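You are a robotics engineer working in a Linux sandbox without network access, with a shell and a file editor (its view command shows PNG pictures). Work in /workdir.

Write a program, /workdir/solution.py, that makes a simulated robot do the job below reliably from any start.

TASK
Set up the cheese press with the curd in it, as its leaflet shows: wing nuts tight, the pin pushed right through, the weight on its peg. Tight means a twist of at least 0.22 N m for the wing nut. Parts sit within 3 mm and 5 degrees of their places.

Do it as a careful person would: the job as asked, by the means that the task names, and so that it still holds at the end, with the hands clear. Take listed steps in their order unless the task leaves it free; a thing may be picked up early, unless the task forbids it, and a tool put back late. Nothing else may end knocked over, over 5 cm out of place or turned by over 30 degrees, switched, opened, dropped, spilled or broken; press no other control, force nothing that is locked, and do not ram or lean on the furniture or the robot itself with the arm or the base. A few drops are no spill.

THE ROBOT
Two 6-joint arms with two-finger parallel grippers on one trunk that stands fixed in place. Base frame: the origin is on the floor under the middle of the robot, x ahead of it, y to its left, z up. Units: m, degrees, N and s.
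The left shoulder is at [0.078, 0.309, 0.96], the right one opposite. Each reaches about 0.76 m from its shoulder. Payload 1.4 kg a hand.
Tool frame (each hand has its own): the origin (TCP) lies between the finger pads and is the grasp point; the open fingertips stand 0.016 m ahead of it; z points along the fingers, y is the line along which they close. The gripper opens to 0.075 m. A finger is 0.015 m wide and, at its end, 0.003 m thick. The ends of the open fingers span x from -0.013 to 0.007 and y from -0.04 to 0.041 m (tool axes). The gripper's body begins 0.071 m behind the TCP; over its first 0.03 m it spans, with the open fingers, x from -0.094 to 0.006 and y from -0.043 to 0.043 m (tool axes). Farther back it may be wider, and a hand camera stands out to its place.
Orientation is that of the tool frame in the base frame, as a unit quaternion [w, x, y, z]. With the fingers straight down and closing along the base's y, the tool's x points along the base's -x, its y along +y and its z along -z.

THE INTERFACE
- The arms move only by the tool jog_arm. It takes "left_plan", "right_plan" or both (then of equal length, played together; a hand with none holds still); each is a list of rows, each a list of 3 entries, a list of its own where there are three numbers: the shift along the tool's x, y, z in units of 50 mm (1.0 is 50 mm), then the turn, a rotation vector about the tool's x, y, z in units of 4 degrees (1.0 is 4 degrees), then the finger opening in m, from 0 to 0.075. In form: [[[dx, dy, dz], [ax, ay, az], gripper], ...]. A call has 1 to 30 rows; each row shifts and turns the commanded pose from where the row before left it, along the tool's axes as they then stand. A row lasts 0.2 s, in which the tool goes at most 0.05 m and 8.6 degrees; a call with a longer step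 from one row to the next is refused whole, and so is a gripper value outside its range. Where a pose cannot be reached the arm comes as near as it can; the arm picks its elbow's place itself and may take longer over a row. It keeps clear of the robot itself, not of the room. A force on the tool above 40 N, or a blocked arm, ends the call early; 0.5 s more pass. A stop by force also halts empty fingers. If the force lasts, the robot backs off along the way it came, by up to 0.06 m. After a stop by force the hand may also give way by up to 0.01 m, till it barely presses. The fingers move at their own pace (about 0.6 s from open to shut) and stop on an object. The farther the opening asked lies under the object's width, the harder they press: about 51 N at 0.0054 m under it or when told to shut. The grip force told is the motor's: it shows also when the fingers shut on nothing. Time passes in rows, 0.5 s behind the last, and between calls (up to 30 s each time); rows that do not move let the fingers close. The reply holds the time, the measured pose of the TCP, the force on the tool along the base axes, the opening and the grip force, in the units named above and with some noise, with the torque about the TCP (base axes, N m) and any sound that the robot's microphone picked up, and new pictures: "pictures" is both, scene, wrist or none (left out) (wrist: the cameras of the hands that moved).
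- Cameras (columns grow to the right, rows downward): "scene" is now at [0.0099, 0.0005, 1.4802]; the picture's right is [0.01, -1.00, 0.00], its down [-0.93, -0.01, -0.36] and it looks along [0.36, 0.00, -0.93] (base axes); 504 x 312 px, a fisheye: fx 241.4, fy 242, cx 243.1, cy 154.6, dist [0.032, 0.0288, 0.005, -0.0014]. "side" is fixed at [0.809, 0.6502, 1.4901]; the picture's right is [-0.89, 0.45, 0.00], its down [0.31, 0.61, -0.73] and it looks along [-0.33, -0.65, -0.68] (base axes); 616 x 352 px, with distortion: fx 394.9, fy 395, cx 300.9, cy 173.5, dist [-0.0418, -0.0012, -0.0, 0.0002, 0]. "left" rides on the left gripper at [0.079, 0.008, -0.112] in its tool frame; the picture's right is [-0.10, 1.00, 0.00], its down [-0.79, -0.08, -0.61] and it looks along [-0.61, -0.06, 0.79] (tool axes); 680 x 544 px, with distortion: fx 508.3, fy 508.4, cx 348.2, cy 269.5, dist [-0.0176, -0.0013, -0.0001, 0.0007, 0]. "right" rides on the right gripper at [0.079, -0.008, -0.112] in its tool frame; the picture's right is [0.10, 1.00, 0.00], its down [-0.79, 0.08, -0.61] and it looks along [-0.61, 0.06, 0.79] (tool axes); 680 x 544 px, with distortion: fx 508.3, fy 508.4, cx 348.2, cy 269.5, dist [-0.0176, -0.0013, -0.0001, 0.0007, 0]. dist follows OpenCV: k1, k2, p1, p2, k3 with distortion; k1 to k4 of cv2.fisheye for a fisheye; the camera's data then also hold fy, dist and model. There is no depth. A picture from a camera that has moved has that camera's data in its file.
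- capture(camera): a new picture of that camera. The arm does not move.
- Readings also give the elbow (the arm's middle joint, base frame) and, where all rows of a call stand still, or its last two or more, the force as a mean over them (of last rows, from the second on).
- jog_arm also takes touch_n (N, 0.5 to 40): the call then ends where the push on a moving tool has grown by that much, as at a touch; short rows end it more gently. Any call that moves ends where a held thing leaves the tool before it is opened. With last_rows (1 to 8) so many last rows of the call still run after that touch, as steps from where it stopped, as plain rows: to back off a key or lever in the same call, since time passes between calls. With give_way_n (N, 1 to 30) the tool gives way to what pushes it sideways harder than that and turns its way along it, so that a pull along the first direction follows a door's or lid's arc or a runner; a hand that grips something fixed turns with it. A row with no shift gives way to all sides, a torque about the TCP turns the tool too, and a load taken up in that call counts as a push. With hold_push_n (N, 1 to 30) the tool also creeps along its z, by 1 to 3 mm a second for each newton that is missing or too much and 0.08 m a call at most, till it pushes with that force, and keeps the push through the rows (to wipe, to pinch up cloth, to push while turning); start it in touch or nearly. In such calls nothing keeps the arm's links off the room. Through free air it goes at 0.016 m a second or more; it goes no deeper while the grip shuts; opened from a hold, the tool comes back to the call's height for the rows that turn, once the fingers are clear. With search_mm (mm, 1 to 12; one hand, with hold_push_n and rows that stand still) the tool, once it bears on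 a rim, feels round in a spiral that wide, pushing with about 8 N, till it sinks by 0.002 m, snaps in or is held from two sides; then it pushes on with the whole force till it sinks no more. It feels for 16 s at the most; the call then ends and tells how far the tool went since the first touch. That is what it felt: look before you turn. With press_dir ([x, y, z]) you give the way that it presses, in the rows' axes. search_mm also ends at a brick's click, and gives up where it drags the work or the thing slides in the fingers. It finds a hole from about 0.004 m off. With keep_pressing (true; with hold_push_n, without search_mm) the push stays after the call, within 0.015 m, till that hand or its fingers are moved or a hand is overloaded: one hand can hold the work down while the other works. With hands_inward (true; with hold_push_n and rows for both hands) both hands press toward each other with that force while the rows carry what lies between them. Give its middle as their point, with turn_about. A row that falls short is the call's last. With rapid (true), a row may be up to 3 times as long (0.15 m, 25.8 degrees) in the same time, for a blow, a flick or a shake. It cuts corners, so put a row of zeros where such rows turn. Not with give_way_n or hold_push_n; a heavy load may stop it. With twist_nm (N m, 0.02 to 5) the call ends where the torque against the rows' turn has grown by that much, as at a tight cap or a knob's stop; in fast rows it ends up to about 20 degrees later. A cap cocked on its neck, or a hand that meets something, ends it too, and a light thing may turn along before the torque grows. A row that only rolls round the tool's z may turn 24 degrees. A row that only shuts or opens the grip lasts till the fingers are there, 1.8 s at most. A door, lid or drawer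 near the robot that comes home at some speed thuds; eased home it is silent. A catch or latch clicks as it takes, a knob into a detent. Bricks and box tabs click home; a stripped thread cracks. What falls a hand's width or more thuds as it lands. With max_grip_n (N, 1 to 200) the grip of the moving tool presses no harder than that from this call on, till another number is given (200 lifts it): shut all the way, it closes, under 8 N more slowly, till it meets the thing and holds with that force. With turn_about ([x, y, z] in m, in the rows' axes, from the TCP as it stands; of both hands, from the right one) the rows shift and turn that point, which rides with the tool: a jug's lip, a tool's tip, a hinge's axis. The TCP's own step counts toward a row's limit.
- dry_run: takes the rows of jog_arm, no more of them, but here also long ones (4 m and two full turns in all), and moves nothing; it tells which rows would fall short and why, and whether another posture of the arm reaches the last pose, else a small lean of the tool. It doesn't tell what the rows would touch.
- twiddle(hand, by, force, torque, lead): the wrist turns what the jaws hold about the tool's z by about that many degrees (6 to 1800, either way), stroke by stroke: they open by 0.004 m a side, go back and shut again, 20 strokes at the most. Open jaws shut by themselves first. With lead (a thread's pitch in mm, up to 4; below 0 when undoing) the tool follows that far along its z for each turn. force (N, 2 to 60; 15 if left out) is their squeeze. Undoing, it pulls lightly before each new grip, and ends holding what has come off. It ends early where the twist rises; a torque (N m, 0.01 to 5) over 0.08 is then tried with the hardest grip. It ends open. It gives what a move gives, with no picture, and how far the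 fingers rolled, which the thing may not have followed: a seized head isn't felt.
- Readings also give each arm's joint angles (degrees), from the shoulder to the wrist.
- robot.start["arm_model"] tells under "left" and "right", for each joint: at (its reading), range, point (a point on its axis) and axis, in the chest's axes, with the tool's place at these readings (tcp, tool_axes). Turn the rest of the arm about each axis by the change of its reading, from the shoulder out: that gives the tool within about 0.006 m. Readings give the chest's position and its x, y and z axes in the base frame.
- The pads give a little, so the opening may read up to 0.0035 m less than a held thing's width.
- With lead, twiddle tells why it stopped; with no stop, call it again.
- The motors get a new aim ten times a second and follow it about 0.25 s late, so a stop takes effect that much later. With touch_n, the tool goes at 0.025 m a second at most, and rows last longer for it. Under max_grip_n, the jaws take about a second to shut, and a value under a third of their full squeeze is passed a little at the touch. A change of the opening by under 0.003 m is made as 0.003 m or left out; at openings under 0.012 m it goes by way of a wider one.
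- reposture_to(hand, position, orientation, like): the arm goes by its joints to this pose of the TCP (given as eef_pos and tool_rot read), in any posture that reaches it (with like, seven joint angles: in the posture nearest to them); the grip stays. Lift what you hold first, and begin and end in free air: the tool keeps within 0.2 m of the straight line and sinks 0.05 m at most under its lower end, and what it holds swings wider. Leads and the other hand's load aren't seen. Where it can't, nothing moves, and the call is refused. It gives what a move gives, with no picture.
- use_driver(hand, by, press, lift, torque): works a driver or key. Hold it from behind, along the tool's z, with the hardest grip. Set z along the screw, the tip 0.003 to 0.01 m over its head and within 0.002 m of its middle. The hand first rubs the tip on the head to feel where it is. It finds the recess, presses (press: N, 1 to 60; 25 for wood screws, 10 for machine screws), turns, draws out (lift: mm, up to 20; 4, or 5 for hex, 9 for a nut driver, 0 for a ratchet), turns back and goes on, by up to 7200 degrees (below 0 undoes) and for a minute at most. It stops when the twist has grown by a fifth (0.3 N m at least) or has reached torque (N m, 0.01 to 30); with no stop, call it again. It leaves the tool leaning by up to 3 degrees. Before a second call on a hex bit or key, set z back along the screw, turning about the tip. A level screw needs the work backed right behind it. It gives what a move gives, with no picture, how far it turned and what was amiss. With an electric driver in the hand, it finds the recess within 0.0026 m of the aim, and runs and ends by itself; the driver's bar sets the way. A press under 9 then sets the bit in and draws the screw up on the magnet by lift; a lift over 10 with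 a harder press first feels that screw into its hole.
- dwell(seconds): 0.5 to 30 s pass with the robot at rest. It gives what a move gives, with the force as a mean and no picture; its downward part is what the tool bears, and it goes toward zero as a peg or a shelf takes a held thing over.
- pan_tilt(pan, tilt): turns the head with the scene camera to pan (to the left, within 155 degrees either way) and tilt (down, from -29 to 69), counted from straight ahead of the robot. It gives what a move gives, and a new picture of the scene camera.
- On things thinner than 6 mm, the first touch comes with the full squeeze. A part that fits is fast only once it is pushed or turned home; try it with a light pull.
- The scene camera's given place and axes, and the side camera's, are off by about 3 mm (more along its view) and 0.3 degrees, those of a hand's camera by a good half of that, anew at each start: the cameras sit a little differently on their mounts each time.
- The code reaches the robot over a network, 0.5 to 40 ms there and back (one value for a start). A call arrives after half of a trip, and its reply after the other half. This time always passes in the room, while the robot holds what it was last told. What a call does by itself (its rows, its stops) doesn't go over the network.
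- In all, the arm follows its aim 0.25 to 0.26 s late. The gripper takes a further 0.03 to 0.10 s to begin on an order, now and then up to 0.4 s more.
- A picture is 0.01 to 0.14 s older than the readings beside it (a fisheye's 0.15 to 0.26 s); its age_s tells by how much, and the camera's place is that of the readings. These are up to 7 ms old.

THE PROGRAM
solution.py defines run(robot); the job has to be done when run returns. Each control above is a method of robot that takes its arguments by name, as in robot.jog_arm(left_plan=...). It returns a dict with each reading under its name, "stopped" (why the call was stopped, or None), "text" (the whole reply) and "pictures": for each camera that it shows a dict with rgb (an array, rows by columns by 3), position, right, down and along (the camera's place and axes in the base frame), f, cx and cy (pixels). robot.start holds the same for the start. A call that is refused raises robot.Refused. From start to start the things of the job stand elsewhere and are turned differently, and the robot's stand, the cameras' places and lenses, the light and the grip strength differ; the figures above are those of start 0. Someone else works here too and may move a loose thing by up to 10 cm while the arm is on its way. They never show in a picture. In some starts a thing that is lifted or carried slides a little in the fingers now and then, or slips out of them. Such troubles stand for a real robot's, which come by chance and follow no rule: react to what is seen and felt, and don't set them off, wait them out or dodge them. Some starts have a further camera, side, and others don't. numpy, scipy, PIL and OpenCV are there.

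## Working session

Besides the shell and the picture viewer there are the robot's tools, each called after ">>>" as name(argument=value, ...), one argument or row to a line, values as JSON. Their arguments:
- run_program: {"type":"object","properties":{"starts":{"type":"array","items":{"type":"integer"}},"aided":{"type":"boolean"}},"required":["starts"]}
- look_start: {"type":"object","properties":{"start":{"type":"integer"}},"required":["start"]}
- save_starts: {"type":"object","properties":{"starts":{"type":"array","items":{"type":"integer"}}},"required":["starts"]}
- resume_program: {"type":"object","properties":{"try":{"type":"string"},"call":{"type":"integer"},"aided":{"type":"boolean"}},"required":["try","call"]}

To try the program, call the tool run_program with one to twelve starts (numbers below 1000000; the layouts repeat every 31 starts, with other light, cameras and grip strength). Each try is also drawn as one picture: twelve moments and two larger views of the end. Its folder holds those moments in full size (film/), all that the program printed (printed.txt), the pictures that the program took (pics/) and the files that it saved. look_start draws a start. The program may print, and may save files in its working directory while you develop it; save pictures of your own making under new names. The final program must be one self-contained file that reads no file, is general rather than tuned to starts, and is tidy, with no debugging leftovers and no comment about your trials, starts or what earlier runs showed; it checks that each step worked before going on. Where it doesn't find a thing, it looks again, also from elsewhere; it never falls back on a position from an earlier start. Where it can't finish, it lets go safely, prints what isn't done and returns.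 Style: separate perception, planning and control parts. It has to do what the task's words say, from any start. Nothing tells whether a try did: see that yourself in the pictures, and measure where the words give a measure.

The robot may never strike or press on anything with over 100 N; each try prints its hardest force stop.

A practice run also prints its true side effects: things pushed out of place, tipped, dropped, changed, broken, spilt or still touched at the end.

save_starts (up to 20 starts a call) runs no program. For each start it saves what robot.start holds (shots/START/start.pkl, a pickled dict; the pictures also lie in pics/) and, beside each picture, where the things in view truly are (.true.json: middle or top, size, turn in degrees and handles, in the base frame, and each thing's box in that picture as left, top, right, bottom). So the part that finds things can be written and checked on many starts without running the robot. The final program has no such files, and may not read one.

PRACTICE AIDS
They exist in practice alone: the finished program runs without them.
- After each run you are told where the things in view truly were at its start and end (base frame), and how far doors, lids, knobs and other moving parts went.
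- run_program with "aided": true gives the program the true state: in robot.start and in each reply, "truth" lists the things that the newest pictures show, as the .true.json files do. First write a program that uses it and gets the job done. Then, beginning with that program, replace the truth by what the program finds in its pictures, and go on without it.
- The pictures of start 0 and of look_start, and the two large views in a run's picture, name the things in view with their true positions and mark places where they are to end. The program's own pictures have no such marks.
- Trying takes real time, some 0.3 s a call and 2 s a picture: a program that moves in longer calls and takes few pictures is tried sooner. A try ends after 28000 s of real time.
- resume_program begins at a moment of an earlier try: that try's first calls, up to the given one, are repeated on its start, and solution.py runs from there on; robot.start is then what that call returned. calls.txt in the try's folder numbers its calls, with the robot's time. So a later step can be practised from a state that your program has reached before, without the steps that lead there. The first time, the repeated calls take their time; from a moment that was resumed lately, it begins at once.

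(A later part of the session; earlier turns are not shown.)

```bash
cd /workdir && python - <<'EOF'
import re
def sub(path, old, new, count=1):
    s = open(path).read()
    assert old in s, (path, old)
    open(path, 'w').write(s.replace(old, new, count))

sub('src/00_head.py', '''def spaced(low, high, step):''', '''def between(first, last, shares):
    """Poses on the straight way from one to another."""
    shares = np.asarray(shares)[:, None]
    turns = rotation(shares * rotation_vector(last @ inverse(first)))
    return pose_of(turns @ first[:3, :3], first[:3, 3] + shares * (last - first)[:3, 3])


def spaced(low, high, step):''')

sub('src/24_search.py', '''class Table:
    """The table top's edges, and the two leaflets that lean at its back, from the head's picture."""

    WIDTH = 1.2

    def __init__(self, sheet, rng):
        self.sheet, self.rng = sheet, rng
''', '''class Table:
    """The table top's edges, and the two leaflets that lean at its back; taken as wide until they are seen."""

    WIDTH = 1.2

    def __init__(self):
        self.near, self.left, self.right = 0.1, 0.8, -0.53
        self.leaflets = [shift([0.62, y, TABLE_TOP]) for y in both(0.23)]

    def learn(self, sheet, rng):
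        self.sheet, self.rng = sheet, rng
''')
sub('src/26_scene.py', '''        self.rng, self.table = np.random.default_rng(0), None

    def all(self, kind):
        return [thing for thing in self.things if thing.kind == kind]
''', '''        self.rng, self.table = np.random.default_rng(0), Table()
        self.unseen_height = 0

    def all(self, kind):
        return [thing for thing in self.things if thing.kind == kind]

    def held(self, hand):
        return next((thing for thing in self.things if thing.parent == hand), None)
''')
sub('src/26_scene.py', '''        top = np.maximum(nearer * (points[..., 2] - TABLE_TOP), self.table.near - 0.01 - points[..., 0])
''', '''        top = nearer * (points[..., 2] - TABLE_TOP - self.unseen_height)
        top = np.maximum(top, self.table.near - 0.01 - points[..., 0])
''')
sub('src/26_scene.py', '''        self.table, self.things = Table(sheet, self.rng), []
''', '''        self.table.learn(sheet, self.rng)
        self.things = []
''')
sub('src/26_scene.py', '''        search = Search(self, sheets, cells)
        for sheet, thing in itertools.product(sheets, self.things):
            if thing.kind != "board":
                sheet.explain(thing)
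        for least''', '''        search = Search(self, sheets, cells)
        for least''')
sub('src/26_scene.py', '''        return [Sheet(view, self.wood[view.camera.parent], floor) for view in views]
''', '''        sheets = [Sheet(view, self.wood[view.camera.parent], floor) for view in views]
        for sheet, thing in itertools.product(sheets, self.things):
            if thing.kind != "board":
                sheet.explain(thing)
        return sheets
''')
sub('src/26_scene.py', '''                    thing.fit = fit,
''', '')
open('src/26_scene.py', 'a').write('''
    def follow(self, views, free, seen=None, reaches=(8, 4, 3)):
        """Fits the free things, and the arms as they stood, to pictures from close by."""
        postures = [view.postures[frame.parent] for view in views for frame in (view.camera, *free)
                    if frame.parent in HANDS]
        adjust(views, seen or self.things, [frame.error for frame in dict.fromkeys(postures + free)], self.things,
               reaches)

    def fit(self, thing, views):
        """The share of the thing's edges that the views bear out."""
        return support(matches_of(views, [thing], self.things, 3))

    def locate(self, thing, views, radius):
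        """Looks for a thing within a radius of where it was; False if it is not there."""
        self.things.remove(thing)
        self.follow(views, [])
        cells = self.cells(Search.CELL)
        search = Search(self, self.sheets(views), cells[norm(cells - thing.middle()[:2]) < radius])
        found, fit = max(search.best_of(thing.kind, [thing.pose()]), search.find(thing.kind), key=lambda f: f[1])
        self.things.append(thing)
        if fit > 0.4:
            thing.assume(found.pose(), found.error.spread / 2)
            self.follow(views, [thing], reaches=(4, 3))
            thing.recentre()
        return fit > 0.4
''')
sub('src/20_frames.py', '''    def local(self):
        value''', '''    def recentre(self):
        """Takes the present pose as the guess for further fits."""
        self.assume(self.local(), self.error.spread, self.parent, self.pivot)

    def local(self):
        value''')

# rig: stops raise Trouble
s = open('src/70_rig.py').read()
i = s.index('    def send(self'); j = s.index('    def look(self')
s = s[:i] + '''    def send(self, arm, rows, may_stop=False, **options):
        """Plays the rows; False if the robot ended them early."""
        for first in range(0, len(rows), 30):
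            self.note(self.robot.jog_arm(**{arm.hand + "_plan": rows[first:first + 30]}, pictures="none", **options))
            if self.reading["stopped"] or "out of reach" in self.reading["text"]:
                arm.rest_command()
                if not may_stop:
                    raise Trouble(f"the {arm.hand} arm stopped: {self.reading['stopped'] or 'out of reach'}")
                return False
        return True

    def travel(self, arm, stops):
        """A long move through free air, which slows down at its end."""
        last = stops[-2] if len(stops) > 1 else arm.joints()
        ease = min(0.5, 0.04 / (effort(last, stops[-1]) + 1e-9))
        self.send(arm, arm.glide_rows([*stops[:-1], stops[-1] + (last - stops[-1]) * ease, stops[-1]]) + arm.still(1))
        arm.learn(0.3)

    def glide(self, arm, tool, step=0.012):
        """A straight move of the hand."""
        self.send(arm, arm.glide_rows(arm.line(arm.tool(), tool, step)) + arm.still(1))

    def sway(self, arm, first, last, step=0.003, size=1.2):
        """A straight move that follows its line closely and gives way to a light touch."""
        path = arm.line(first, last, step)
        self.send(arm, arm.sway_rows([*path, *path[[-1] * 3]], [size] * len(path) + [1, 0.8, 0.5]))

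    def settle(self, arm, tool, size=2):
        """Comes to rest on a pose near by, in free air."""
        self.send(arm, arm.sway_rows([arm.reaching(tool)] * 10, np.linspace(size, 0.5, 10)))
        arm.learn(0.8)

    def grip(self, arm, opening, force=None):
        arm.opening = opening
        self.send(arm, arm.still(3), **({"max_grip_n": force} if force else {}))

    def relax(self, arm):
        """Stops pressing on what the hand touches."""
        arm.heading = np.zeros(6)
        self.send(arm, arm.rows_to(arm.centre_for(arm.joints())))

''' + s[j:]
s = s.replace('''    def exerting(self''', '''    def reaching(self, tools):
        joints = self.chain.solve(tools)
        if np.min(self.chain.spare(joints)) < 0.5 * DEG:
            raise Trouble(f"the {self.hand} arm does not reach")
        return joints

    def line(self, first, last, step):
        """Postures a step apart on the hand's straight way from one pose to another."""
        length = max(norm((last - first)[:3, 3]), 0.1 * norm(rotation_vector(last @ inverse(first))))
        return self.reaching(between(first, last, np.linspace(0, 1, int(length / step) + 2)[1:]))

    def exerting(self''')
open('src/70_rig.py', 'w').write(s)

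sub('src/52_moves.py', '8 * (1 + pinch.holds[:, 2, 2]) ** 0.5', '8 * abs(1 + pinch.holds[:, 2, 2]) ** 0.5')
sub('src/52_moves.py', '''    "base": [Pinch((0, 0, 85), Y, 8, 12, margin=12)],''', '''    "base": [Pinch((0, 0, z), Y, 8, 10, z / 25, 12) for z in (60, 85, 120)],''')
sub('src/52_moves.py', '''    return [Seat("dish", "base", (PRESS_AXIS, 0, DECK), 7, np.c_[STUDS - (PRESS_AXIS, 0), np.zeros(4)]),
            Seat("mould", "dish", (0, 0, 3), 5, [(x, y, 0) for x, y in grid(both(24), both(24))]),
            Seat("curd", "mould", (0, 0, 4), 48, [(x, y, 0) for x, y in grid(both(20), both(20))], drops=(22, 26, 30)),
            Seat("follower", "mould", (0, 0, 44), 8, [(x, y, 0) for x, y in grid(both(20), both(20))]),
''', '''    return [Seat("dish", "base", (PRESS_AXIS, 0, DECK), 7),
            Seat("mould", "dish", (0, 0, 3), 5),
            Seat("curd", "mould", (0, 0, 4), 48, drops=(22, 26, 30)),
            Seat("follower", "mould", (0, 0, 44), 8),
''')
sub('src/52_moves.py', '''class Take:''', '''class Docking:
    """A held part on its way into its seat; its lift is how far it still has to go."""

    def __init__(self, space, thing, host, seat, width):
        self.thing, self.host, self.seat = thing, host, seat
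        goal = goal_of(seat, host.pose())
        costs = goal.table(space, inverse(thing.local())[None], width)[0]
        if costs.min() == np.inf:
            raise Trouble(f"the {thing.kind} does not reach its place as it is held")
        drop, turned = divmod(np.argmin(costs), len(seat.turns))
        self.home, self.drop = seat.pose @ seat.turns[turned], seat.drops[drop]

    def pose(self, lift):
        return self.host.pose() @ shift(self.seat.way * lift) @ self.home

    def tool(self, lift):
        return self.pose(lift) @ inverse(self.thing.local())

    def errors(self, postures):
        """The part's lift, how far it is off to the side, and its tilt."""
        pose = inverse(self.host.pose()) @ self.thing.pose(postures)
        offsets = carry(pose, self.seat.foci) - carry(self.home, self.seat.foci)
        lifts = offsets @ self.seat.way
        return lifts.mean(), norm(offsets - np.outer(lifts, self.seat.way)).max(), angle_between(pose[:3, 2], self.home[:3, 2])

    def sights(self, others):
        """Places just off the part and off the others, where they are about to meet."""
        bodies = [[(self.thing.shape, self.pose(self.seat.depth))], [(t.shape, t.pose()) for t in others]]
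        found = []
        for own, facing in (bodies, bodies[::-1]):
            points = np.vstack([carry(pose, shape.skin[:, 0] + 0.003 * shape.skin[:, 1]) for shape, pose in own])
            foci = carry(self.pose(self.seat.depth), self.seat.foci)
            gaps = np.min([shape.distance(carry(inverse(pose), points)) for shape, pose in facing], axis=0)
            found.append(points[np.argsort(gaps + 0.3 * norm(points[:, None] - foci).min(axis=1))[:80:2]])
        return np.vstack(found)


class Take:''')
sub('src/52_moves.py', '''def rod_tops(base):''', '''def in_hand(thing, tool, take):
    """The part's pose in the tool frame once the fingers have centred it and turned it to their pads."""
    pose, ideal = inverse(tool) @ thing.pose(), inverse(take.take)
    point = carry(pose @ take.take, np.zeros(3))
    pose = turn(align(spin(pose @ take.hold, Y), Y), point) @ pose
    return shift(-Y * carry(pose @ take.hold, np.zeros(3))[1]) @ pose


def rod_tops(base):'''.replace('pose, ideal = inverse(tool) @ thing.pose(), inverse(take.take)', 'pose = inverse(tool) @ thing.pose()'))
sub('src/52_moves.py', '''    def plan(self, things):
        """Pulls worth''', '''    def grasp(self, postures, rod, way, after):
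        """The best take of a rod for a pull."""
        best, about = Take(np.inf), shift(X * rod) @ symmetries("dish")
        for hand, pinch in itertools.product(HANDS, PINCHES["base"]):
            spaces = [Space(self.scene, hand, postures, without, [self.base]) for without in ([], [self.base])]
            spaces[1].bodies.append((self.base.shape, after, spaces[1].nearer))
            costs = pinch.cost + pick_costs(spaces[0], self.base.pose() @ about, pinch.takes, pinch.opening)
            rows, columns = np.nonzero(costs < min(best.cost, 20))
            takes = about[columns] @ pinch.takes[rows]
            costs = costs[rows, columns] + pick_costs(spaces[1], (shift(way) @ self.base.pose())[None], takes,
                                                      pinch.opening)[:, 0]
            if costs.size and costs.min() < best.cost:
                best = Take(costs.min(), hand, pinch, *[takes[np.argmin(costs)]] * 2)
        return best

    def plan(self, things):
        """Pulls worth''')
EOF
cat > src/80_hands.py <<'EOF'


class Hands:
    """What the two hands can do with the things of a scene."""

    PARK = np.array([-22, 4, 98, 75, 90, 0]) * DEG
    HOVER = 0.008

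    def __init__(self, robot):
        self.rig = Rig(robot)
        self.arms = self.rig.arms
        self.scene = Scene({hand: arm.limb for hand, arm in self.arms.items()})

    def space(self, arm, **options):
        return Space(self.scene, arm.hand, self.rig.postures(), **options)

    def move(self, arm, joints, close=()):
        """Goes round what is in the way."""
        probes = hand_probes(max(arm.gap, arm.opening), self.scene.held(arm.hand))
        stops = self.space(arm, close=[*close, *self.nearby(arm, probes)]).route(arm.joints(), joints, probes)
        if stops is None:
            raise Trouble(f"the {arm.hand} arm finds no free way")
        self.rig.travel(arm, stops)

    def nearby(self, arm, probes):
        points = carry(arm.tool(), probes)
        return [thing for thing in self.scene.things if thing.parent not in HANDS
                and thing.shape.distance(carry(inverse(thing.pose()), points)).min() < 0.01]

    def park(self, *arms):
        for arm in arms or self.arms.values():
            if effort(arm.joints(), self.PARK) > 0.15:
                self.move(arm, self.PARK)

    # ---- Looking ----

    def look_round(self, count):
        """Pictures of the whole table from both hands, taken from above whatever may stand on it."""
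        scene, views = self.scene, []
        cells = np.pad(scene.cells(0.03), ((0, 0), (0, 1)), constant_values=TABLE_TOP + 0.02)
        middle = np.mean([board.middle()[1] for board in scene.all("board")])
        for hand, arm in self.arms.items():
            own = cells[((cells[:, 1] - middle) * arm.limb.side > -0.12) & (cells[:, 0] < 0.77)]
            for joints in survey_postures(self.space(arm), self.rig.lenses[hand], own, arm.joints(), count, scene.rng):
                self.move(arm, joints)
                views.append(self.rig.look(hand))
            self.park(arm)
        return views

    def watch(self, arm, points, eyes, distances, later=(), screens=()):
        """Takes the hand's camera to where it shows the points, across the way in which the eyes look."""
        postures = self.rig.postures()
        screens = [*screens, *postures[other_than(arm.hand)].bodies()]
        for joints in viewpoints(self.space(arm, later=later), self.rig.lenses[arm.hand], points, screens, eyes,
                                 self.scene.rng, distances)[:6]:
            if self.space(arm).route(arm.joints(), joints, hand_probes(WIDE_OPEN)):
                self.move(arm, joints)
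                return True
        return False

    def inspect(self, thing, radius):
        """Looks for a thing from two or three sides, within a radius of where it was."""
        middle, views = thing.middle(), []
        arm = min(self.arms.values(), key=lambda arm: norm(arm.chain.foot - middle))
        self.park(self.arms[other_than(arm.hand)])
        arm.opening = WIDE_OPEN
        points = np.vstack([carry(thing.pose(), at_most(thing.shape.sparse, 24)[0]),
                            middle + grid(*[both(radius / 2)] * 2, [0])])
        screens = [(t.shape, t.pose()) for t in self.scene.things if t is not thing and t.kind != "board"]
        far = 0.2 + 0.6 * (radius + thing.shape.reach)
        for count in range(3):
            if self.watch(arm, points, [view.pose()[:3, 3] for view in views], (far, far + 0.1), screens=screens):
                views.append(self.rig.look(arm.hand))
            if count and views and self.scene.locate(thing, views, radius):
                return True
        return False

    # ---- Taking and letting go ----

    def reach_for(self, arm, thing, take):
        """Brings the open fingers round a thing; False if it is no longer where it was."""
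        def tool(back):
            return thing.pose() @ take.take @ shift(-Z * back)

        def seen(reaches):
            view = self.rig.look(arm.hand)
            self.scene.follow([view], [thing], reaches=reaches)
            return self.scene.fit(thing, [view]) > 0.3

        self.park(self.arms[other_than(arm.hand)])
        arm.opening = take.pinch.opening
        self.move(arm, arm.reaching(tool(BACK)), [thing])
        if not seen((12, 6, 3)):
            return False
        thing.recentre()
        self.rig.settle(arm, tool(0.03))
        if not seen((8, 4, 3)):
            return False
        self.rig.sway(arm, tool(0.03), tool(0), 0.005)
        for _ in range(3):
            seen((5, 3))
            miss = (inverse(tool(0)) @ arm.tool())[:3, 3]
            if norm(miss / [0.002, 0.002, 0.002]) < 1:
                break
            self.rig.settle(arm, tool(0), 1.5)
        return True

    def pick(self, thing, take):
        """Takes a thing and lifts it; False if it is no longer where it was."""
        arm = self.arms[take.hand]
        if not self.reach_for(arm, thing, take):
            return False
        pose = in_hand(thing, arm.tool(), take)
        self.rig.grip(arm, 0, SQUEEZE.get(thing.kind, 25))
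        thing.assume(pose, spread_of([2.5, 1.5, 2.5], [2, 5, 2]), arm.hand, inverse(pose)[:3, 3])
        arm.burden = BURDEN.get(thing.kind, 0)
        self.rig.glide(arm, shift(Z * BACK) @ arm.tool(), 0.008)
        view = self.rig.look(arm.hand)
        self.scene.follow([view], [thing], [thing], (12, 6, 3))
        if self.scene.fit(thing, [view]) < 0.3:
            raise Trouble(f"the {thing.kind} is not in the hand as it should be")
        return True

    def let_go(self, arm):
        """Opens the fingers a little and draws them back."""
        arm.burden = 0
        self.rig.relax(arm)
        self.rig.grip(arm, min(WIDE_OPEN, arm.gap + 0.014))
        self.rig.sway(arm, arm.tool(), arm.tool() @ shift(-Z * 0.035), 0.007)

    def put_down(self, arm, stage):
        thing = self.scene.held(arm.hand)
        costs = stage.table(self.space(arm), inverse(thing.local())[None], arm.gap)[0]
        pose = stage.poses[np.argmin(costs)]
        tool = pose @ inverse(thing.local())
        self.move(arm, arm.reaching(shift(Z * 0.03) @ tool), [thing])
        self.scene.follow([self.rig.look(arm.hand)], [thing])
        tool = pose @ inverse(thing.local())
        self.rig.sway(arm, shift(Z * 0.03) @ tool, shift(-Z * 0.006) @ tool)
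        thing.assume(pose, FREE)
        self.let_go(arm)

    # ---- Fitting parts ----

    def present(self, arm, seat):
        """Brings the held part in front of its seat, and the other hand's camera to see it there."""
        scene, thing, watcher = self.scene, self.scene.held(arm.hand), self.arms[other_than(arm.hand)]
        docking = Docking(self.space(arm, close=scene.press()), thing, scene.all(seat.host)[0], seat, arm.gap)
        self.move(arm, arm.reaching(docking.tool(seat.depth + 0.025)), scene.press())
        self.measure(docking, [arm.hand], (14, 7, 3))
        self.rig.settle(arm, docking.tool(seat.depth + self.HOVER + 0.004))
        later = arm.chain.solve(np.array([docking.tool(docking.drop), docking.tool(docking.drop) @ shift(-Z * 0.035)]))
        screens = [(t.shape, t.pose(self.rig.postures())) for t in scene.press() + [thing]]
        eye = arm.limb.camera.pose(self.rig.postures())[:3, 3]
        watcher.opening = WIDE_OPEN
        self.watch(watcher, docking.sights(scene.press()), [eye], (0.2, 0.36), np.nan_to_num(later), screens)
        return docking

    def measure(self, docking, hands=HANDS, reaches=(8, 4, 3)):
        """Looks how the held part stands to its seat."""
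        things = self.scene.press() + [docking.thing]
        views = [self.rig.look(hand) for hand in hands]
        self.scene.follow(views, things, things, reaches)
        return docking.errors(self.rig.postures())

    def insert(self, arm, docking, until):
        """Lines the part up and brings it in, down to a lift."""
        depth, hover = docking.seat.depth, docking.seat.depth + self.HOVER
        lift, aside, tilt = self.measure(docking, reaches=(14, 7, 3))
        tries = 0
        for _ in range(14):
            if lift < until + 0.0012:
                return
            if lift > depth + 0.003 and aside > 0.001 and tries % 4 < 3 or depth - 0.002 < lift < depth + 0.003:
                self.rig.settle(arm, docking.tool(hover))
            else:
                goal = max(until - 0.005, min(lift, depth) - (0.016 if lift > depth - 0.002 else 0.12))
                self.rig.sway(arm, docking.tool(lift), docking.tool(goal), 0.002 if lift > depth - 0.002 else 0.005)
            tries += 1
            lift, aside, tilt = self.measure(docking)
        raise Trouble(f"the {docking.thing.kind} does not go into its place")

    def leave(self, arm, docking):
        """Lets go of a part in its seat."""
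        docking.thing.assume(docking.home, spread_of(1, 1), docking.host)
        self.let_go(arm)

    def drag(self, base, take, way):
        arm = self.arms[take.hand]
        if not self.reach_for(arm, base, take):
            return
        self.rig.grip(arm, 0, SQUEEZE["base"])
        path = arm.line(arm.tool(), shift(way) @ arm.tool(), 0.008)
        extras = [arm.exerting(joints, 5 * unit(way), arm.chain.tool(joints)[:3, 3]) for joints in path]
        self.rig.send(arm, arm.glide_rows(path, extras) + arm.still(2))
        self.let_go(arm)
EOF
cat > src/90_job.py <<'EOF'


# ======================================================================================
# The job
# ======================================================================================

class Job:
    """The leaflet's steps, each checked and tried again if it goes wrong."""

    def __init__(self, robot):
        self.hands, self.seats = Hands(robot), seats()
        self.rig, self.scene = self.hands.rig, self.hands.scene

    def survey(self):
        hands, scene = self.hands, self.scene
        scene.unseen_height = 0.16
        hands.park()
        head_view = self.rig.look_from_head()
        scene.learn_table(head_view)
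        scene.learn_things(head_view, hands.look_round(8))
        scene.unseen_height = 0
        for thing in scene.things:
            thing.recentre()

    def bring_base(self):
        base, = self.scene.all("base")
        drag = Drag(self.scene, base)
        for _ in range(5):
            self.hands.park()
            for rod, way, after in drag.plan(self.scene.loose()):
                take = drag.grasp(self.rig.postures(), rod, way, after)
                if take.hand:
                    break
            else:
                return
            self.hands.drag(base, take, way)
            base.assume(after, LEVEL)
            self.hands.inspect(base, 0.06)

    def fetch(self, seat):
        """Takes a part in a way in which it reaches its seat; tells the arm that holds it."""
        hands, scene = self.hands, self.scene
        host = scene.all(seat.host)[0]
        place = carry(host.pose(), seat.pose[:3, 3])
        thing = min((t for t in scene.loose() if t.kind == seat.kind), key=lambda t: norm(t.middle() - place))
        for _ in range(6):
            if not hands.inspect(thing, 0.04) and not hands.inspect(thing, 0.13):
                raise Trouble(f"the {thing.kind} is not to be seen")
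            parked = {hand: Posture(arm.limb, hands.PARK, 0, WIDE_OPEN) for hand, arm in hands.arms.items()}
            take, stage = Mover(scene, parked, thing).plan(goal_of(seat, host.pose()))
            if hands.pick(thing, take):
                if not stage:
                    return hands.arms[take.hand]
                hands.put_down(hands.arms[take.hand], stage)
        raise Trouble(f"the {thing.kind} cannot be brought to its place")

    def install(self, seat):
        arm = self.fetch(seat)
        docking = self.hands.present(arm, seat)
        self.hands.insert(arm, docking, docking.drop)
        self.hands.leave(arm, docking)
        seat.thing = docking.thing
        self.hands.park(self.hands.arms[other_than(arm.hand)])
EOF
cat > dev/harness.py <<'EOF'


# ---------------- dev harness ----------------
import pickle, sys, types, os, time, glob, io
np.set_printoptions(suppress=True, precision=1, linewidth=200)
_G = globals()
class _P(pickle.Pickler):
    def persistent_id(self, o):
        if isinstance(o, type) and _G.get(o.__name__) is o and o.__module__ == __name__: return ('g', o.__name__)
        if o is pose_of: return ('g', 'pose_of')
        if isinstance(o, Shape): return ('s', next(k for k, v in SHAPES.items() if v is o))
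        if isinstance(o, Pinch): return ('p', *next((k, v.index(o)) for k, v in PINCHES.items() if o in v))
        if o is _S.get('robot'): return ('r',)
        if isinstance(o, Sheet): return ('n',)
class _U(pickle.Unpickler):
    def persistent_load(self, p):
        return _G[p[1]] if p[0] == 'g' else SHAPES[p[1]] if p[0] == 's' else PINCHES[p[1]][p[2]] if p[0] == 'p' else _S.get('robot') if p[0] == 'r' else None
_S = {'n': 0, 'robot': object()}
def _vget(v):
    return dict(lens=v.lens, camera=v.camera, postures=v.postures, png=cv2.imencode('.png', v.rgb, [cv2.IMWRITE_PNG_COMPRESSION, 1])[1])
def _vset(v, d):
    l = d['lens']; rgb = cv2.imdecode(d['png'], 1)
    View.__init__(v, dict(rgb=rgb, f=1, cx=0, cy=0), d['camera'], {}); v.lens, v.postures = l, d['postures']
View.__getstate__, View.__setstate__ = _vget, _vset
Table.__getstate__ = lambda t: {k: v for k, v in t.__dict__.items() if k not in ('sheet', 'blue')}
def dump(o, path):
    with open(path, 'wb') as f: _P(f).dump(o)
def undump(path):
    with open(path, 'rb') as f: return _U(f).load()
def now(): return _S['job'].rig.reading['t']
def say(*a): print(f'{now():.0f}', *a, flush=True)
def checkpoint(label, **extra):
    job = _S['job']; job.rig.note(job.rig.robot.dwell(seconds=0.5)); job.rig.reading = {k: v for k, v in job.rig.reading.items() if k != 'pictures'}
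    dump((job, label, extra), f'ck_{now():.1f}_{label}.pkl'); say('== CK', label, 'cpu %.0f' % time.process_time())
def begin(robot):
    _S['robot'] = robot; t = robot.start['t']
    if t < 0.01:
        _S['job'] = Job(robot); return _S['job'], None, {}
    start = os.getcwd().split('_start')[-1].split('_')[0]
    found = sorted((abs(float(os.path.basename(p).split('_')[1]) - t) > 0.2, -os.path.getmtime(p), p) for p in glob.glob(f'/workdir/runs/*_start{start}*/ck_*.pkl'))
    for bad, _, path in found:
        job, label, extra = undump(path)
        off = max(norm(np.array(job.rig.reading[h + '_eef_pos']) - robot.start[h + '_eef_pos']) for h in HANDS)
        if off < 0.002 or bad: break
    print('resume', path, t, 'off %.1f mm' % (off / MM)); assert not bad
    fresh = seats()
    for a, b in zip(fresh, job.seats): a.thing = b.thing
    job.seats = fresh; _S['job'] = job
    return job, label, extra
_follow = Scene.follow
def _logged(self, views, free, seen=None, reaches=(8, 4, 3)):
    if 'job' not in _S: return _follow(self, views, free, seen, reaches)
    before = [t.middle(views[-1].postures) for t in free]
    _follow(self, views, free, seen, reaches)
    if free and _S.get('log', True):
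        _S['n'] += 1; t = free[-1]; dump((self, views, free, seen, reaches), f'v{_S["n"]:03d}.pkl')
        _S['last'] = f'v{_S["n"]} {t.kind} fit ' + '/'.join('%.2f' % self.fit(t, [v]) for v in views)
        if not seen or len(free) == 1: say(' ', _S['last'], 'moved', (t.middle(views[-1].postures) - before[-1]) / MM)
Scene.follow = _logged
def trace(cls, name, show):
    f = getattr(cls, name)
    def g(self, *a, **k):
        r = f(self, *a, **k); s = show(self, r, *a, **k)
        if s: say(s)
        return r
    setattr(cls, name, g)
def _tools(h): return ' '.join(f'{k[0]}{(a.joints() / DEG).round().astype(int)}' for k, a in h.arms.items())
trace(Hands, 'measure', lambda s, r, d, *a, **k: f'  {_S["last"]} host {s.scene.fit(d.host, [])*0:.0f} lift {r[0]/MM:.1f}/{d.seat.depth/MM:.0f} aside {r[1]/MM:.1f} tilt {r[2]/DEG:.1f} inhand {d.thing.error.value[:3]/MM}{d.thing.error.value[3:]/DEG}'.replace(' host 0', ''))
trace(Rig, 'grip', lambda s, r, a, o, f=None: f'  grip {a.hand} gap {a.gap/MM:.1f} force {s.reading[a.hand + "_gripper_force"]}' if o == 0 else '')
trace(Mover, 'plan', lambda s, r, g: f'plan {s.kind} {r[0].hand} pinch {PINCHES[s.kind].index(r[0].pinch)} cost {r[0].cost:.1f} tilt {angle_between((s.thing.pose() @ r[0].take)[:3, 2], -Z)/DEG:.0f}' + (' -> stage' if r[1] else ''))
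trace(Hands, 'inspect', lambda s, r, t, rad: f'inspect {t.kind} {r} at {t.middle()/MM} yaw {np.arctan2(t.pose()[1,0], t.pose()[0,0])/DEG:.1f} tilt {angle_between(t.pose()[:3,2], Z)/DEG:.1f}')
trace(Drag, 'grasp', lambda s, r, p, rod, way, after: r.hand and f'drag {r.hand} rod {rod/MM:.0f} way {way/MM} cost {r.cost:.1f} z {r.pinch.point[2]/MM:.0f} from {s.base.pose()[:2,3]/MM} {np.arctan2(s.base.pose()[1,0], s.base.pose()[0,0])/DEG:.1f} to {after[:2,3]/MM} {np.arctan2(after[1,0], after[0,0])/DEG:.1f}')
trace(Hands, 'reach_for', lambda s, r, arm, t, take: f'  reach {r} miss {(inverse(t.pose() @ take.take) @ arm.tool())[:3, 3] / MM}')
trace(Hands, 'watch', lambda s, r, *a, **k: '' if r else '  NO VIEWPOINT')
EOF
cat > dev/x_run.py <<'EOF'
UNTIL = 7
def run(robot):
    job, label, extra = begin(robot)
    try:
        if label is None:
            job.survey(); checkpoint('survey')
            say([k for k in COUNTS if len(job.scene.all(k)) < COUNTS[k]], 'missing')
        if label in (None, 'survey'):
            job.bring_base(); checkpoint('base')
        for i, seat in enumerate(job.seats[:UNTIL]):
            if not seat.thing:
                job.install(seat); checkpoint(f'{i}{seat.kind}')
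    except Trouble as e:
        say('TROUBLE', e, job.rig.reading.get('text', '')[:150])
EOF
./build.sh dev/harness.py dev/x_run.py; cat dev/lib.py dev/harness.py > dev/hlib.py; python -c "
import sys; sys.path.insert(0,'dev'); import hlib"
```

```text
(no output)
```

>>> run_program(
  starts=[2],
)

```text
start 2: the program ran to its end; ended at 128 s after 53 calls; force stops 0; side effects: press bed is still touched; picture: runs/014_start2/film.png
truly, at the start (base frame, m): cheese press base middle [0.475, 0.031, 0.817], turned 2.0 degrees; whey dish middle [0.524, 0.464, 0.758], turned 95.0 degrees; cheese mould middle [0.442, 0.224, 0.776], turned -3.0 degrees; cheese curd middle [0.389, 0.327, 0.77], turned -45.0 degrees; round follower middle [0.28, 0.191, 0.763], turned -31.0 degrees; press pillar middle [0.369, 0.4, 0.796], turned -106.0 degrees; press pillar middle [0.279, 0.333, 0.796], turned -66.0 degrees; press bridge middle [0.536, -0.339, 0.78], turned 92.0 degrees; press plunger middle [0.597, 0.189, 0.769], turned 9.0 degrees; press lever middle [0.605, -0.324, 0.769], turned 79.0 degrees; pivot pin middle [0.316, -0.29, 0.754], turned -75.0 degrees; iron weight middle [0.326, -0.423, 0.764], turned 152.0 degrees; wing nut middle [0.457, -0.232, 0.759], turned 20.0 degrees; wing nut middle [0.445, -0.376, 0.759], turned -7.0 degrees; curd board middle [0.431, 0.321, 0.753], turned -87.0 degrees; lever board middle [0.472, -0.322, 0.745], turned -88.0 degrees
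truly, at the end (base frame, m): cheese press base middle [0.424, 0.058, 0.817], turned 5.0 degrees; whey dish middle [0.524, 0.464, 0.758], turned 95.0 degrees; cheese mould middle [0.442, 0.224, 0.776], turned -3.0 degrees; cheese curd middle [0.389, 0.327, 0.77], turned -45.0 degrees; round follower middle [0.28, 0.191, 0.763], turned -31.0 degrees; press pillar middle [0.369, 0.4, 0.796], turned -106.0 degrees; press pillar middle [0.279, 0.333, 0.796], turned -66.0 degrees; press bridge middle [0.536, -0.339, 0.78], turned 92.0 degrees; press plunger middle [0.597, 0.189, 0.769], turned 9.0 degrees; press lever middle [0.605, -0.324, 0.769], turned 79.0 degrees; pivot pin middle [0.316, -0.29, 0.754], turned -75.0 degrees; iron weight middle [0.326, -0.423, 0.764], turned 152.0 degrees; wing nut middle [0.457, -0.232, 0.759], turned 20.0 degrees; wing nut middle [0.445, -0.376, 0.759], turned -7.0 degrees; curd board middle [0.431, 0.321, 0.753], turned -87.0 degrees; lever board middle [0.472, -0.322, 0.745], turned -88.0 degrees
92 == CK survey cpu 34
92 [] missing
92 drag left rod 52 way [-109.6   48.8    0. ] cost 3.1 z 60 from [478.6  34.2] 1.7 to [369.8  74.8] 10.8
96   v1 base fit 0.83 moved [ 0.6 -1.   0. ]
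101   v2 base fit 0.80 moved [ 0.  -0.1  0. ]
106   v3 base fit 0.53 moved [ 2.5 -0.  -0. ]
111   v4 base fit 0.81 moved [-2.6  0.3 -0. ]
116   v5 base fit 0.82 moved [ 0.3 -0.8 -0. ]
121   reach True miss [ -5.3   2.5 -12.1]
124   grip left gap 7.6 force 41.6
128 TROUBLE the left arm stopped: stopped in row 17 (left hand): the held thing left the tool; the commanded pose is now the measured one t: 127.9
left_eef_pos: [0.3971, 0.0821, 0.7938]
left_tool_rot: [0.249, 0.251, 0.933, -0.064]
left_wrist_force: [-0.5, 0.0, 0.4]
left_mean force: [4.32
```

```bash
cd /workdir && cat > dev/hv.py <<'EOF'
"""viewer of logged fits:  hv.py RUN n[:half_mm] ...   (n = v-number; 'w' for half -> whole picture)"""
import sys; sys.path.insert(0,'/workdir/dev')
from hlib import *
import hlib, viz
def rundir(r): return sorted(glob.glob(f'/workdir/runs/{r}*'))[-1]
def get(r,n): return undump(f'{rundir(r)}/v{int(n):03d}.pkl')
if __name__=='__main__':
    ims=[]; size=int(os.environ.get('S',400))
    for a in sys.argv[2:]:
        n,_,half=a.partition(':'); sc,views,free,seen,_r=get(sys.argv[1],n); t=free[-1]
        for v in views:
            c=t.middle(v.postures)
            if os.environ.get('AT'): c=carry(t.pose(v.postures),np.array(eval(os.environ['AT']))*MM)
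            ims.append(viz.overlay(v,seen or sc.things,sc.things,None if half=='w' else c,float(half)*MM if half not in('','w') else t.shape.reach*1.4+0.01,size,label=f'{n} {v.camera.parent}',dots=not os.environ.get('RAW'),hand=bool(os.environ.get('HAND'))))
    viz.sheet(ims,min(len(ims),int(os.environ.get('N',4))))
EOF
export OMP_NUM_THREADS=1 OPENBLAS_NUM_THREADS=1; HAND=1 S=500 N=3 python dev/hv.py 014 1:w 3:w 5:w; tail -14 runs/014_start2/calls.txt; ls runs/014_start2/film
```

```text
40 91.9 s dwell
41 95.8 s jog_arm
42 95.9 s capture
43 100.9 s jog_arm
44 101.0 s capture
45 105.6 s jog_arm
46 105.6 s capture
47 110.6 s jog_arm
48 110.7 s capture
49 115.6 s jog_arm
50 115.7 s capture
51 120.6 s jog_arm
52 123.6 s jog_arm
53 127.9 s jog_arm
00_0s.png
01_6s.png
02_14s.png
03_23s.png
04_37s.png
05_42s.png
06_54s.png
07_62s.png
08_101s.png
09_111s.png
10_128s.png
11_128s.png
```

View /workdir/tmp/a.png

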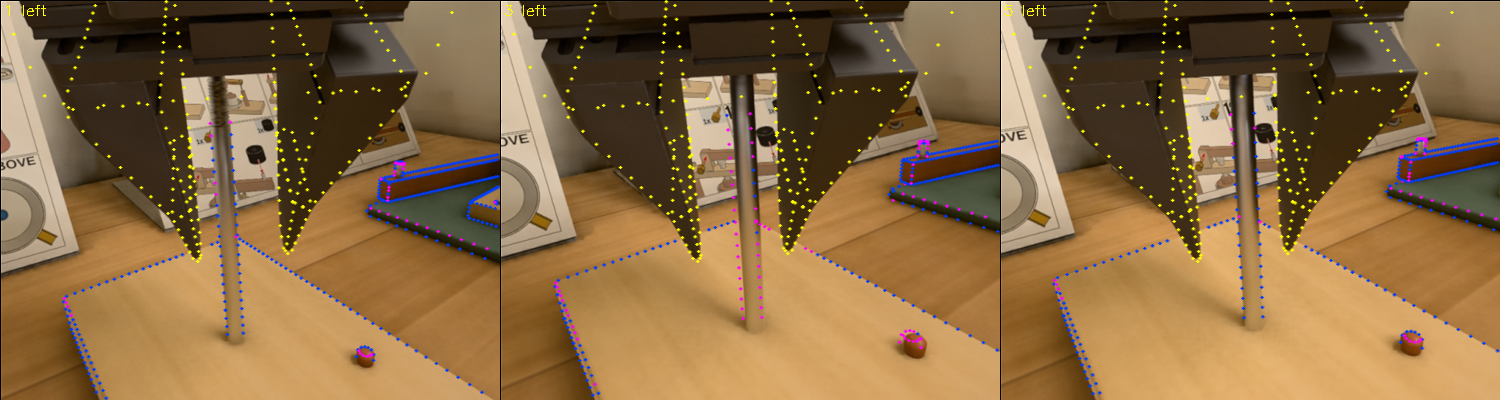

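```bash
cd /workdir && cat > dev/ed.py <<'EOF'
def sub(path, old, new, count=1):
    path = '/workdir/' + (path if '/' in path else 'src/' + path)
    import glob
    path, = glob.glob(path + '*') if not path.endswith('.py') else [path]
    s = open(path).read()
    assert old in s, (path, old)
    open(path, 'w').write(s.replace(old, new, count))
def cut(path, first, last, new):
    """replace from the start of `first` up to (not including) `last`"""
    import glob
    path = '/workdir/' + (path if '/' in path else 'src/' + path)
    path, = glob.glob(path + '*') if not path.endswith('.py') else [path]
    s = open(path).read(); i = s.index(first); j = s.index(last, i) if last else len(s)
    open(path, 'w').write(s[:i] + new + s[j:])
EOF
python - <<'EOF'
import sys; sys.path.insert(0,'/workdir/dev')
from ed import *
cut('50', '    def room(self, joints, probes):', '    def sweep(', '''    def rod_room(self, tools):
        """Room between the palm and the rods, which are thin enough to pass between its probes."""
        rods = grid(RODS, [0], np.linspace(DECK, ROD_TOP - 4, 12)) * MM
        return np.min([factor * (PALM.distance(carry(inverse(tools) @ pose, rods)).min(axis=-1) - 0.004)
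                       for shape, pose, factor in self.bodies if shape is SHAPES["base"]] + [np.ones(len(tools))], 0)

    def room(self, joints, probes):
        """The least gap at each posture; probes are points of the hand and its load in the tool frame."""
        gaps = [np.zeros(0)]
        for batch in np.array_split(joints, 1 + len(joints) * len(probes) // 60000) if len(joints) else ():
            tools = self.chain.tool(batch)
            gaps.append(np.min([self.distance(carry(tools, probes)).min(axis=-1), self.rod_room(tools),
                                self.arm_room(batch)], axis=0))
        return np.concatenate(gaps)

''')
sub('52', 'Pinch((0, 0, z), Y, 8, 10, z / 25, 12) for z in (60, 85, 120)', 'Pinch((0, 0, z), Y, 8, 13, z / 12, 12) for z in (60, 80, 95, 110)')
sub('52', 'costs < min(best.cost, 20)', 'costs < min(best.cost, 30)')
EOF
./build.sh dev/harness.py dev/x_run.py; cat > build.sh <<'EOF'
#!/bin/bash
# usage: build.sh [extra files...]  -> solution.py (src + extras); lib.py is src only
cd /workdir; cat src/*.py > dev/lib.py; cat src/*.py dev/harness.py > dev/hlib.py; cat src/*.py "$@" > solution.py; python -m py_compile solution.py
EOF
```

```text
(no output)
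```

>>> resume_program(
  try="014_start2",
  call=40,
)

```text
start 2: the program ran to its end; ended at 727 s after 320 calls; force stops 0; side effects: none; picture: runs/015_start2/film.png
truly, at the start (base frame, m): cheese press base middle [0.475, 0.031, 0.817], turned 2.0 degrees; whey dish middle [0.524, 0.464, 0.758], turned 95.0 degrees; cheese mould middle [0.442, 0.224, 0.776], turned -3.0 degrees; cheese curd middle [0.389, 0.327, 0.77], turned -45.0 degrees; round follower middle [0.28, 0.191, 0.763], turned -31.0 degrees; press pillar middle [0.369, 0.4, 0.796], turned -106.0 degrees; press pillar middle [0.279, 0.333, 0.796], turned -66.0 degrees; press bridge middle [0.536, -0.339, 0.78], turned 92.0 degrees; press plunger middle [0.597, 0.189, 0.769], turned 9.0 degrees; press lever middle [0.605, -0.324, 0.769], turned 79.0 degrees; pivot pin middle [0.316, -0.29, 0.754], turned -75.0 degrees; iron weight middle [0.326, -0.423, 0.764], turned 152.0 degrees; wing nut middle [0.457, -0.232, 0.759], turned 20.0 degrees; wing nut middle [0.445, -0.376, 0.759], turned -7.0 degrees; curd board middle [0.431, 0.321, 0.753], turned -87.0 degrees; lever board middle [0.472, -0.322, 0.745], turned -88.0 degrees
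truly, at the end (base frame, m): cheese press base middle [0.372, 0.073, 0.817], turned 7.0 degrees; whey dish middle [0.337, 0.071, 0.777], turned 43.0 degrees; cheese mould middle [0.336, 0.072, 0.798], turned -45.0 degrees; cheese curd middle [0.333, 0.073, 0.795], turned -116.0 degrees; round follower middle [0.337, 0.072, 0.828], turned -40.0 degrees; press pillar middle [0.424, 0.08, 0.814], turned -143.0 degrees; press pillar middle [0.25, 0.057, 0.814], turned -131.0 degrees; press bridge middle [0.337, 0.069, 0.89], turned 7.0 degrees; press plunger middle [0.597, 0.189, 0.769], turned 9.0 degrees; press lever middle [0.605, -0.324, 0.769], turned 79.0 degrees; pivot pin middle [0.316, -0.29, 0.754], turned -75.0 degrees; iron weight middle [0.326, -0.423, 0.764], turned 152.0 degrees; wing nut middle [0.457, -0.232, 0.759], turned 20.0 degrees; wing nut middle [0.445, -0.376, 0.759], turned -7.0 degrees; curd board middle [0.431, 0.321, 0.753], turned -87.0 degrees; lever board middle [0.472, -0.322, 0.745], turned -88.0 degrees
.72/0.00 lift -2.3/128 aside 2.0 tilt 0.4 inhand [-0.7 -0.2  0.6][-0.3 -0.8  0.1]
549 == CK 4pillar cpu 39
555   v75 pillar fit 0.74/0.77 moved [-0. -0.  0.]
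555 inspect pillar True at [370.1 403.1 796. ] yaw -0.0 tilt 0.0
555 plan pillar left pinch 0 cost 0.7 tilt 15
560   v76 pillar fit 0.81 moved [-0.4  0.2 -0. ]
565   v77 pillar fit 0.80 moved [-0.2  0.1 -0. ]
570   v78 pillar fit 0.78 moved [0.3 0.1 0. ]
575   v79 pillar fit 0.78 moved [ 0.   0.1 -0. ]
575   reach True miss [ 0.5 -0.2  1.5]
577   grip left gap 25.2 force 21.7
579   v80 pillar fit 0.75 moved [0.2 0.4 0.5]
582   v81 pillar fit 0.71 lift 154.8/128 aside 4.7 tilt 0.2 inhand [-0.6 -0.1  0.5][-0.3  0.1  0.1]
592   v82 pillar fit 0.70/0.77 lift 139.9/128 aside 5.5 tilt 0.2 inhand [ 0.1 -0.1 -0.3][-0.3 -0.2  0.1]
597   v83 pillar fit 0.69/0.78 lift 135.2/128 aside 1.4 tilt 0.2 inhand [ 0.1 -0.1 -0.2][-0.2 -0.2  0.1]
602   v84 pillar fit 0.69/0.77 lift 137.6/128 aside 1.1 tilt 0.3 inhand [-0.  -0.1 -0.2][-0.2 -0.1  0.1]
607   v85 pillar fit 0.68/0.77 lift 136.5/128 aside 0.5 tilt 0.1 inhand [ 0.1 -0.1 -0.3][-0.2 -0.2  0.1]
616   v86 pillar fit 0.72/0.80 lift 107.4/128 aside 0.6 tilt 0.2 inhand [ 0.1 -0.1 -0.2][-0.2 -1.   0.1]
628   v87 pillar fit 0.69/0.68 lift 0.1/128 aside 0.7 tilt 0.8 inhand [ 1.1 -0.1 -1.4][-0.3 -1.9  0.1]
640 == CK 5pillar cpu 45
649   v88 bridge fit 0.86/0.76 moved [ 0.2  0.1 -0.4]
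649 inspect bridge True at [ 538.6 -336.8  781.3] yaw 93.0 tilt 0.3
649 plan bridge right pinch 1 cost 3.5 tilt 15
657   v89 bridge fit 0.83 moved [ 0.8 -0.8  0.2]
662   v90 bridge fit 0.83 moved [ 0.   0.  -0.3]
667   v91 bridge fit 0.80 moved [ 0.2  0.3 -0.5]
672   v92 bridge fit 0.81 moved [ 0.   0.1 -0.1]
677   v93 bridge fit 0.79 moved [-0.1 -0.1  0.1]
677   reach True miss [0.6 0.2 1.4]
679   grip right gap 37.6 force 24.0
681   v94 bridge fit 0.74 moved [-1.  -0.1 -0.4]
685   v95 bridge fit 0.72 lift 53.8/36 aside 6.9 tilt 0.9 inhand [0.1 0.4 0.1][-0.1  0.1 -0. ]
694   v96 bridge fit 0.73/0.72 lift 47.0/36 aside 1.5 tilt 0.2 inhand [ 0.1  0.4 -0. ][-0.1 -0.1  0. ]
699   v97 bridge fit 0.80/0.70 lift 44.1/36 aside 0.7 tilt 0.2 inhand [ 0.1  0.4 -0. ][-0.1 -0.1  0.1]
708   v98 bridge fit 0.81/0.71 lift 22.2/36 aside 0.9 tilt 0.1 inhand [-0.1  0.4  0.2][-0.  -0.1 -0. ]
712   v99 bridge fit 0.74/0.67 lift 2.3/36 aside 1.1 tilt 1.5 inhand [0.1 0.4 0. ][-0.1 -1.6  0.1]
716   v100 bridge fit 0.75/0.68 lift 0.2/36 aside 2.0 tilt 0.5 inhand [0.1 0.4 0.1][-0.  -1.6  0.1]
727 == CK 6bridge cpu 52
```

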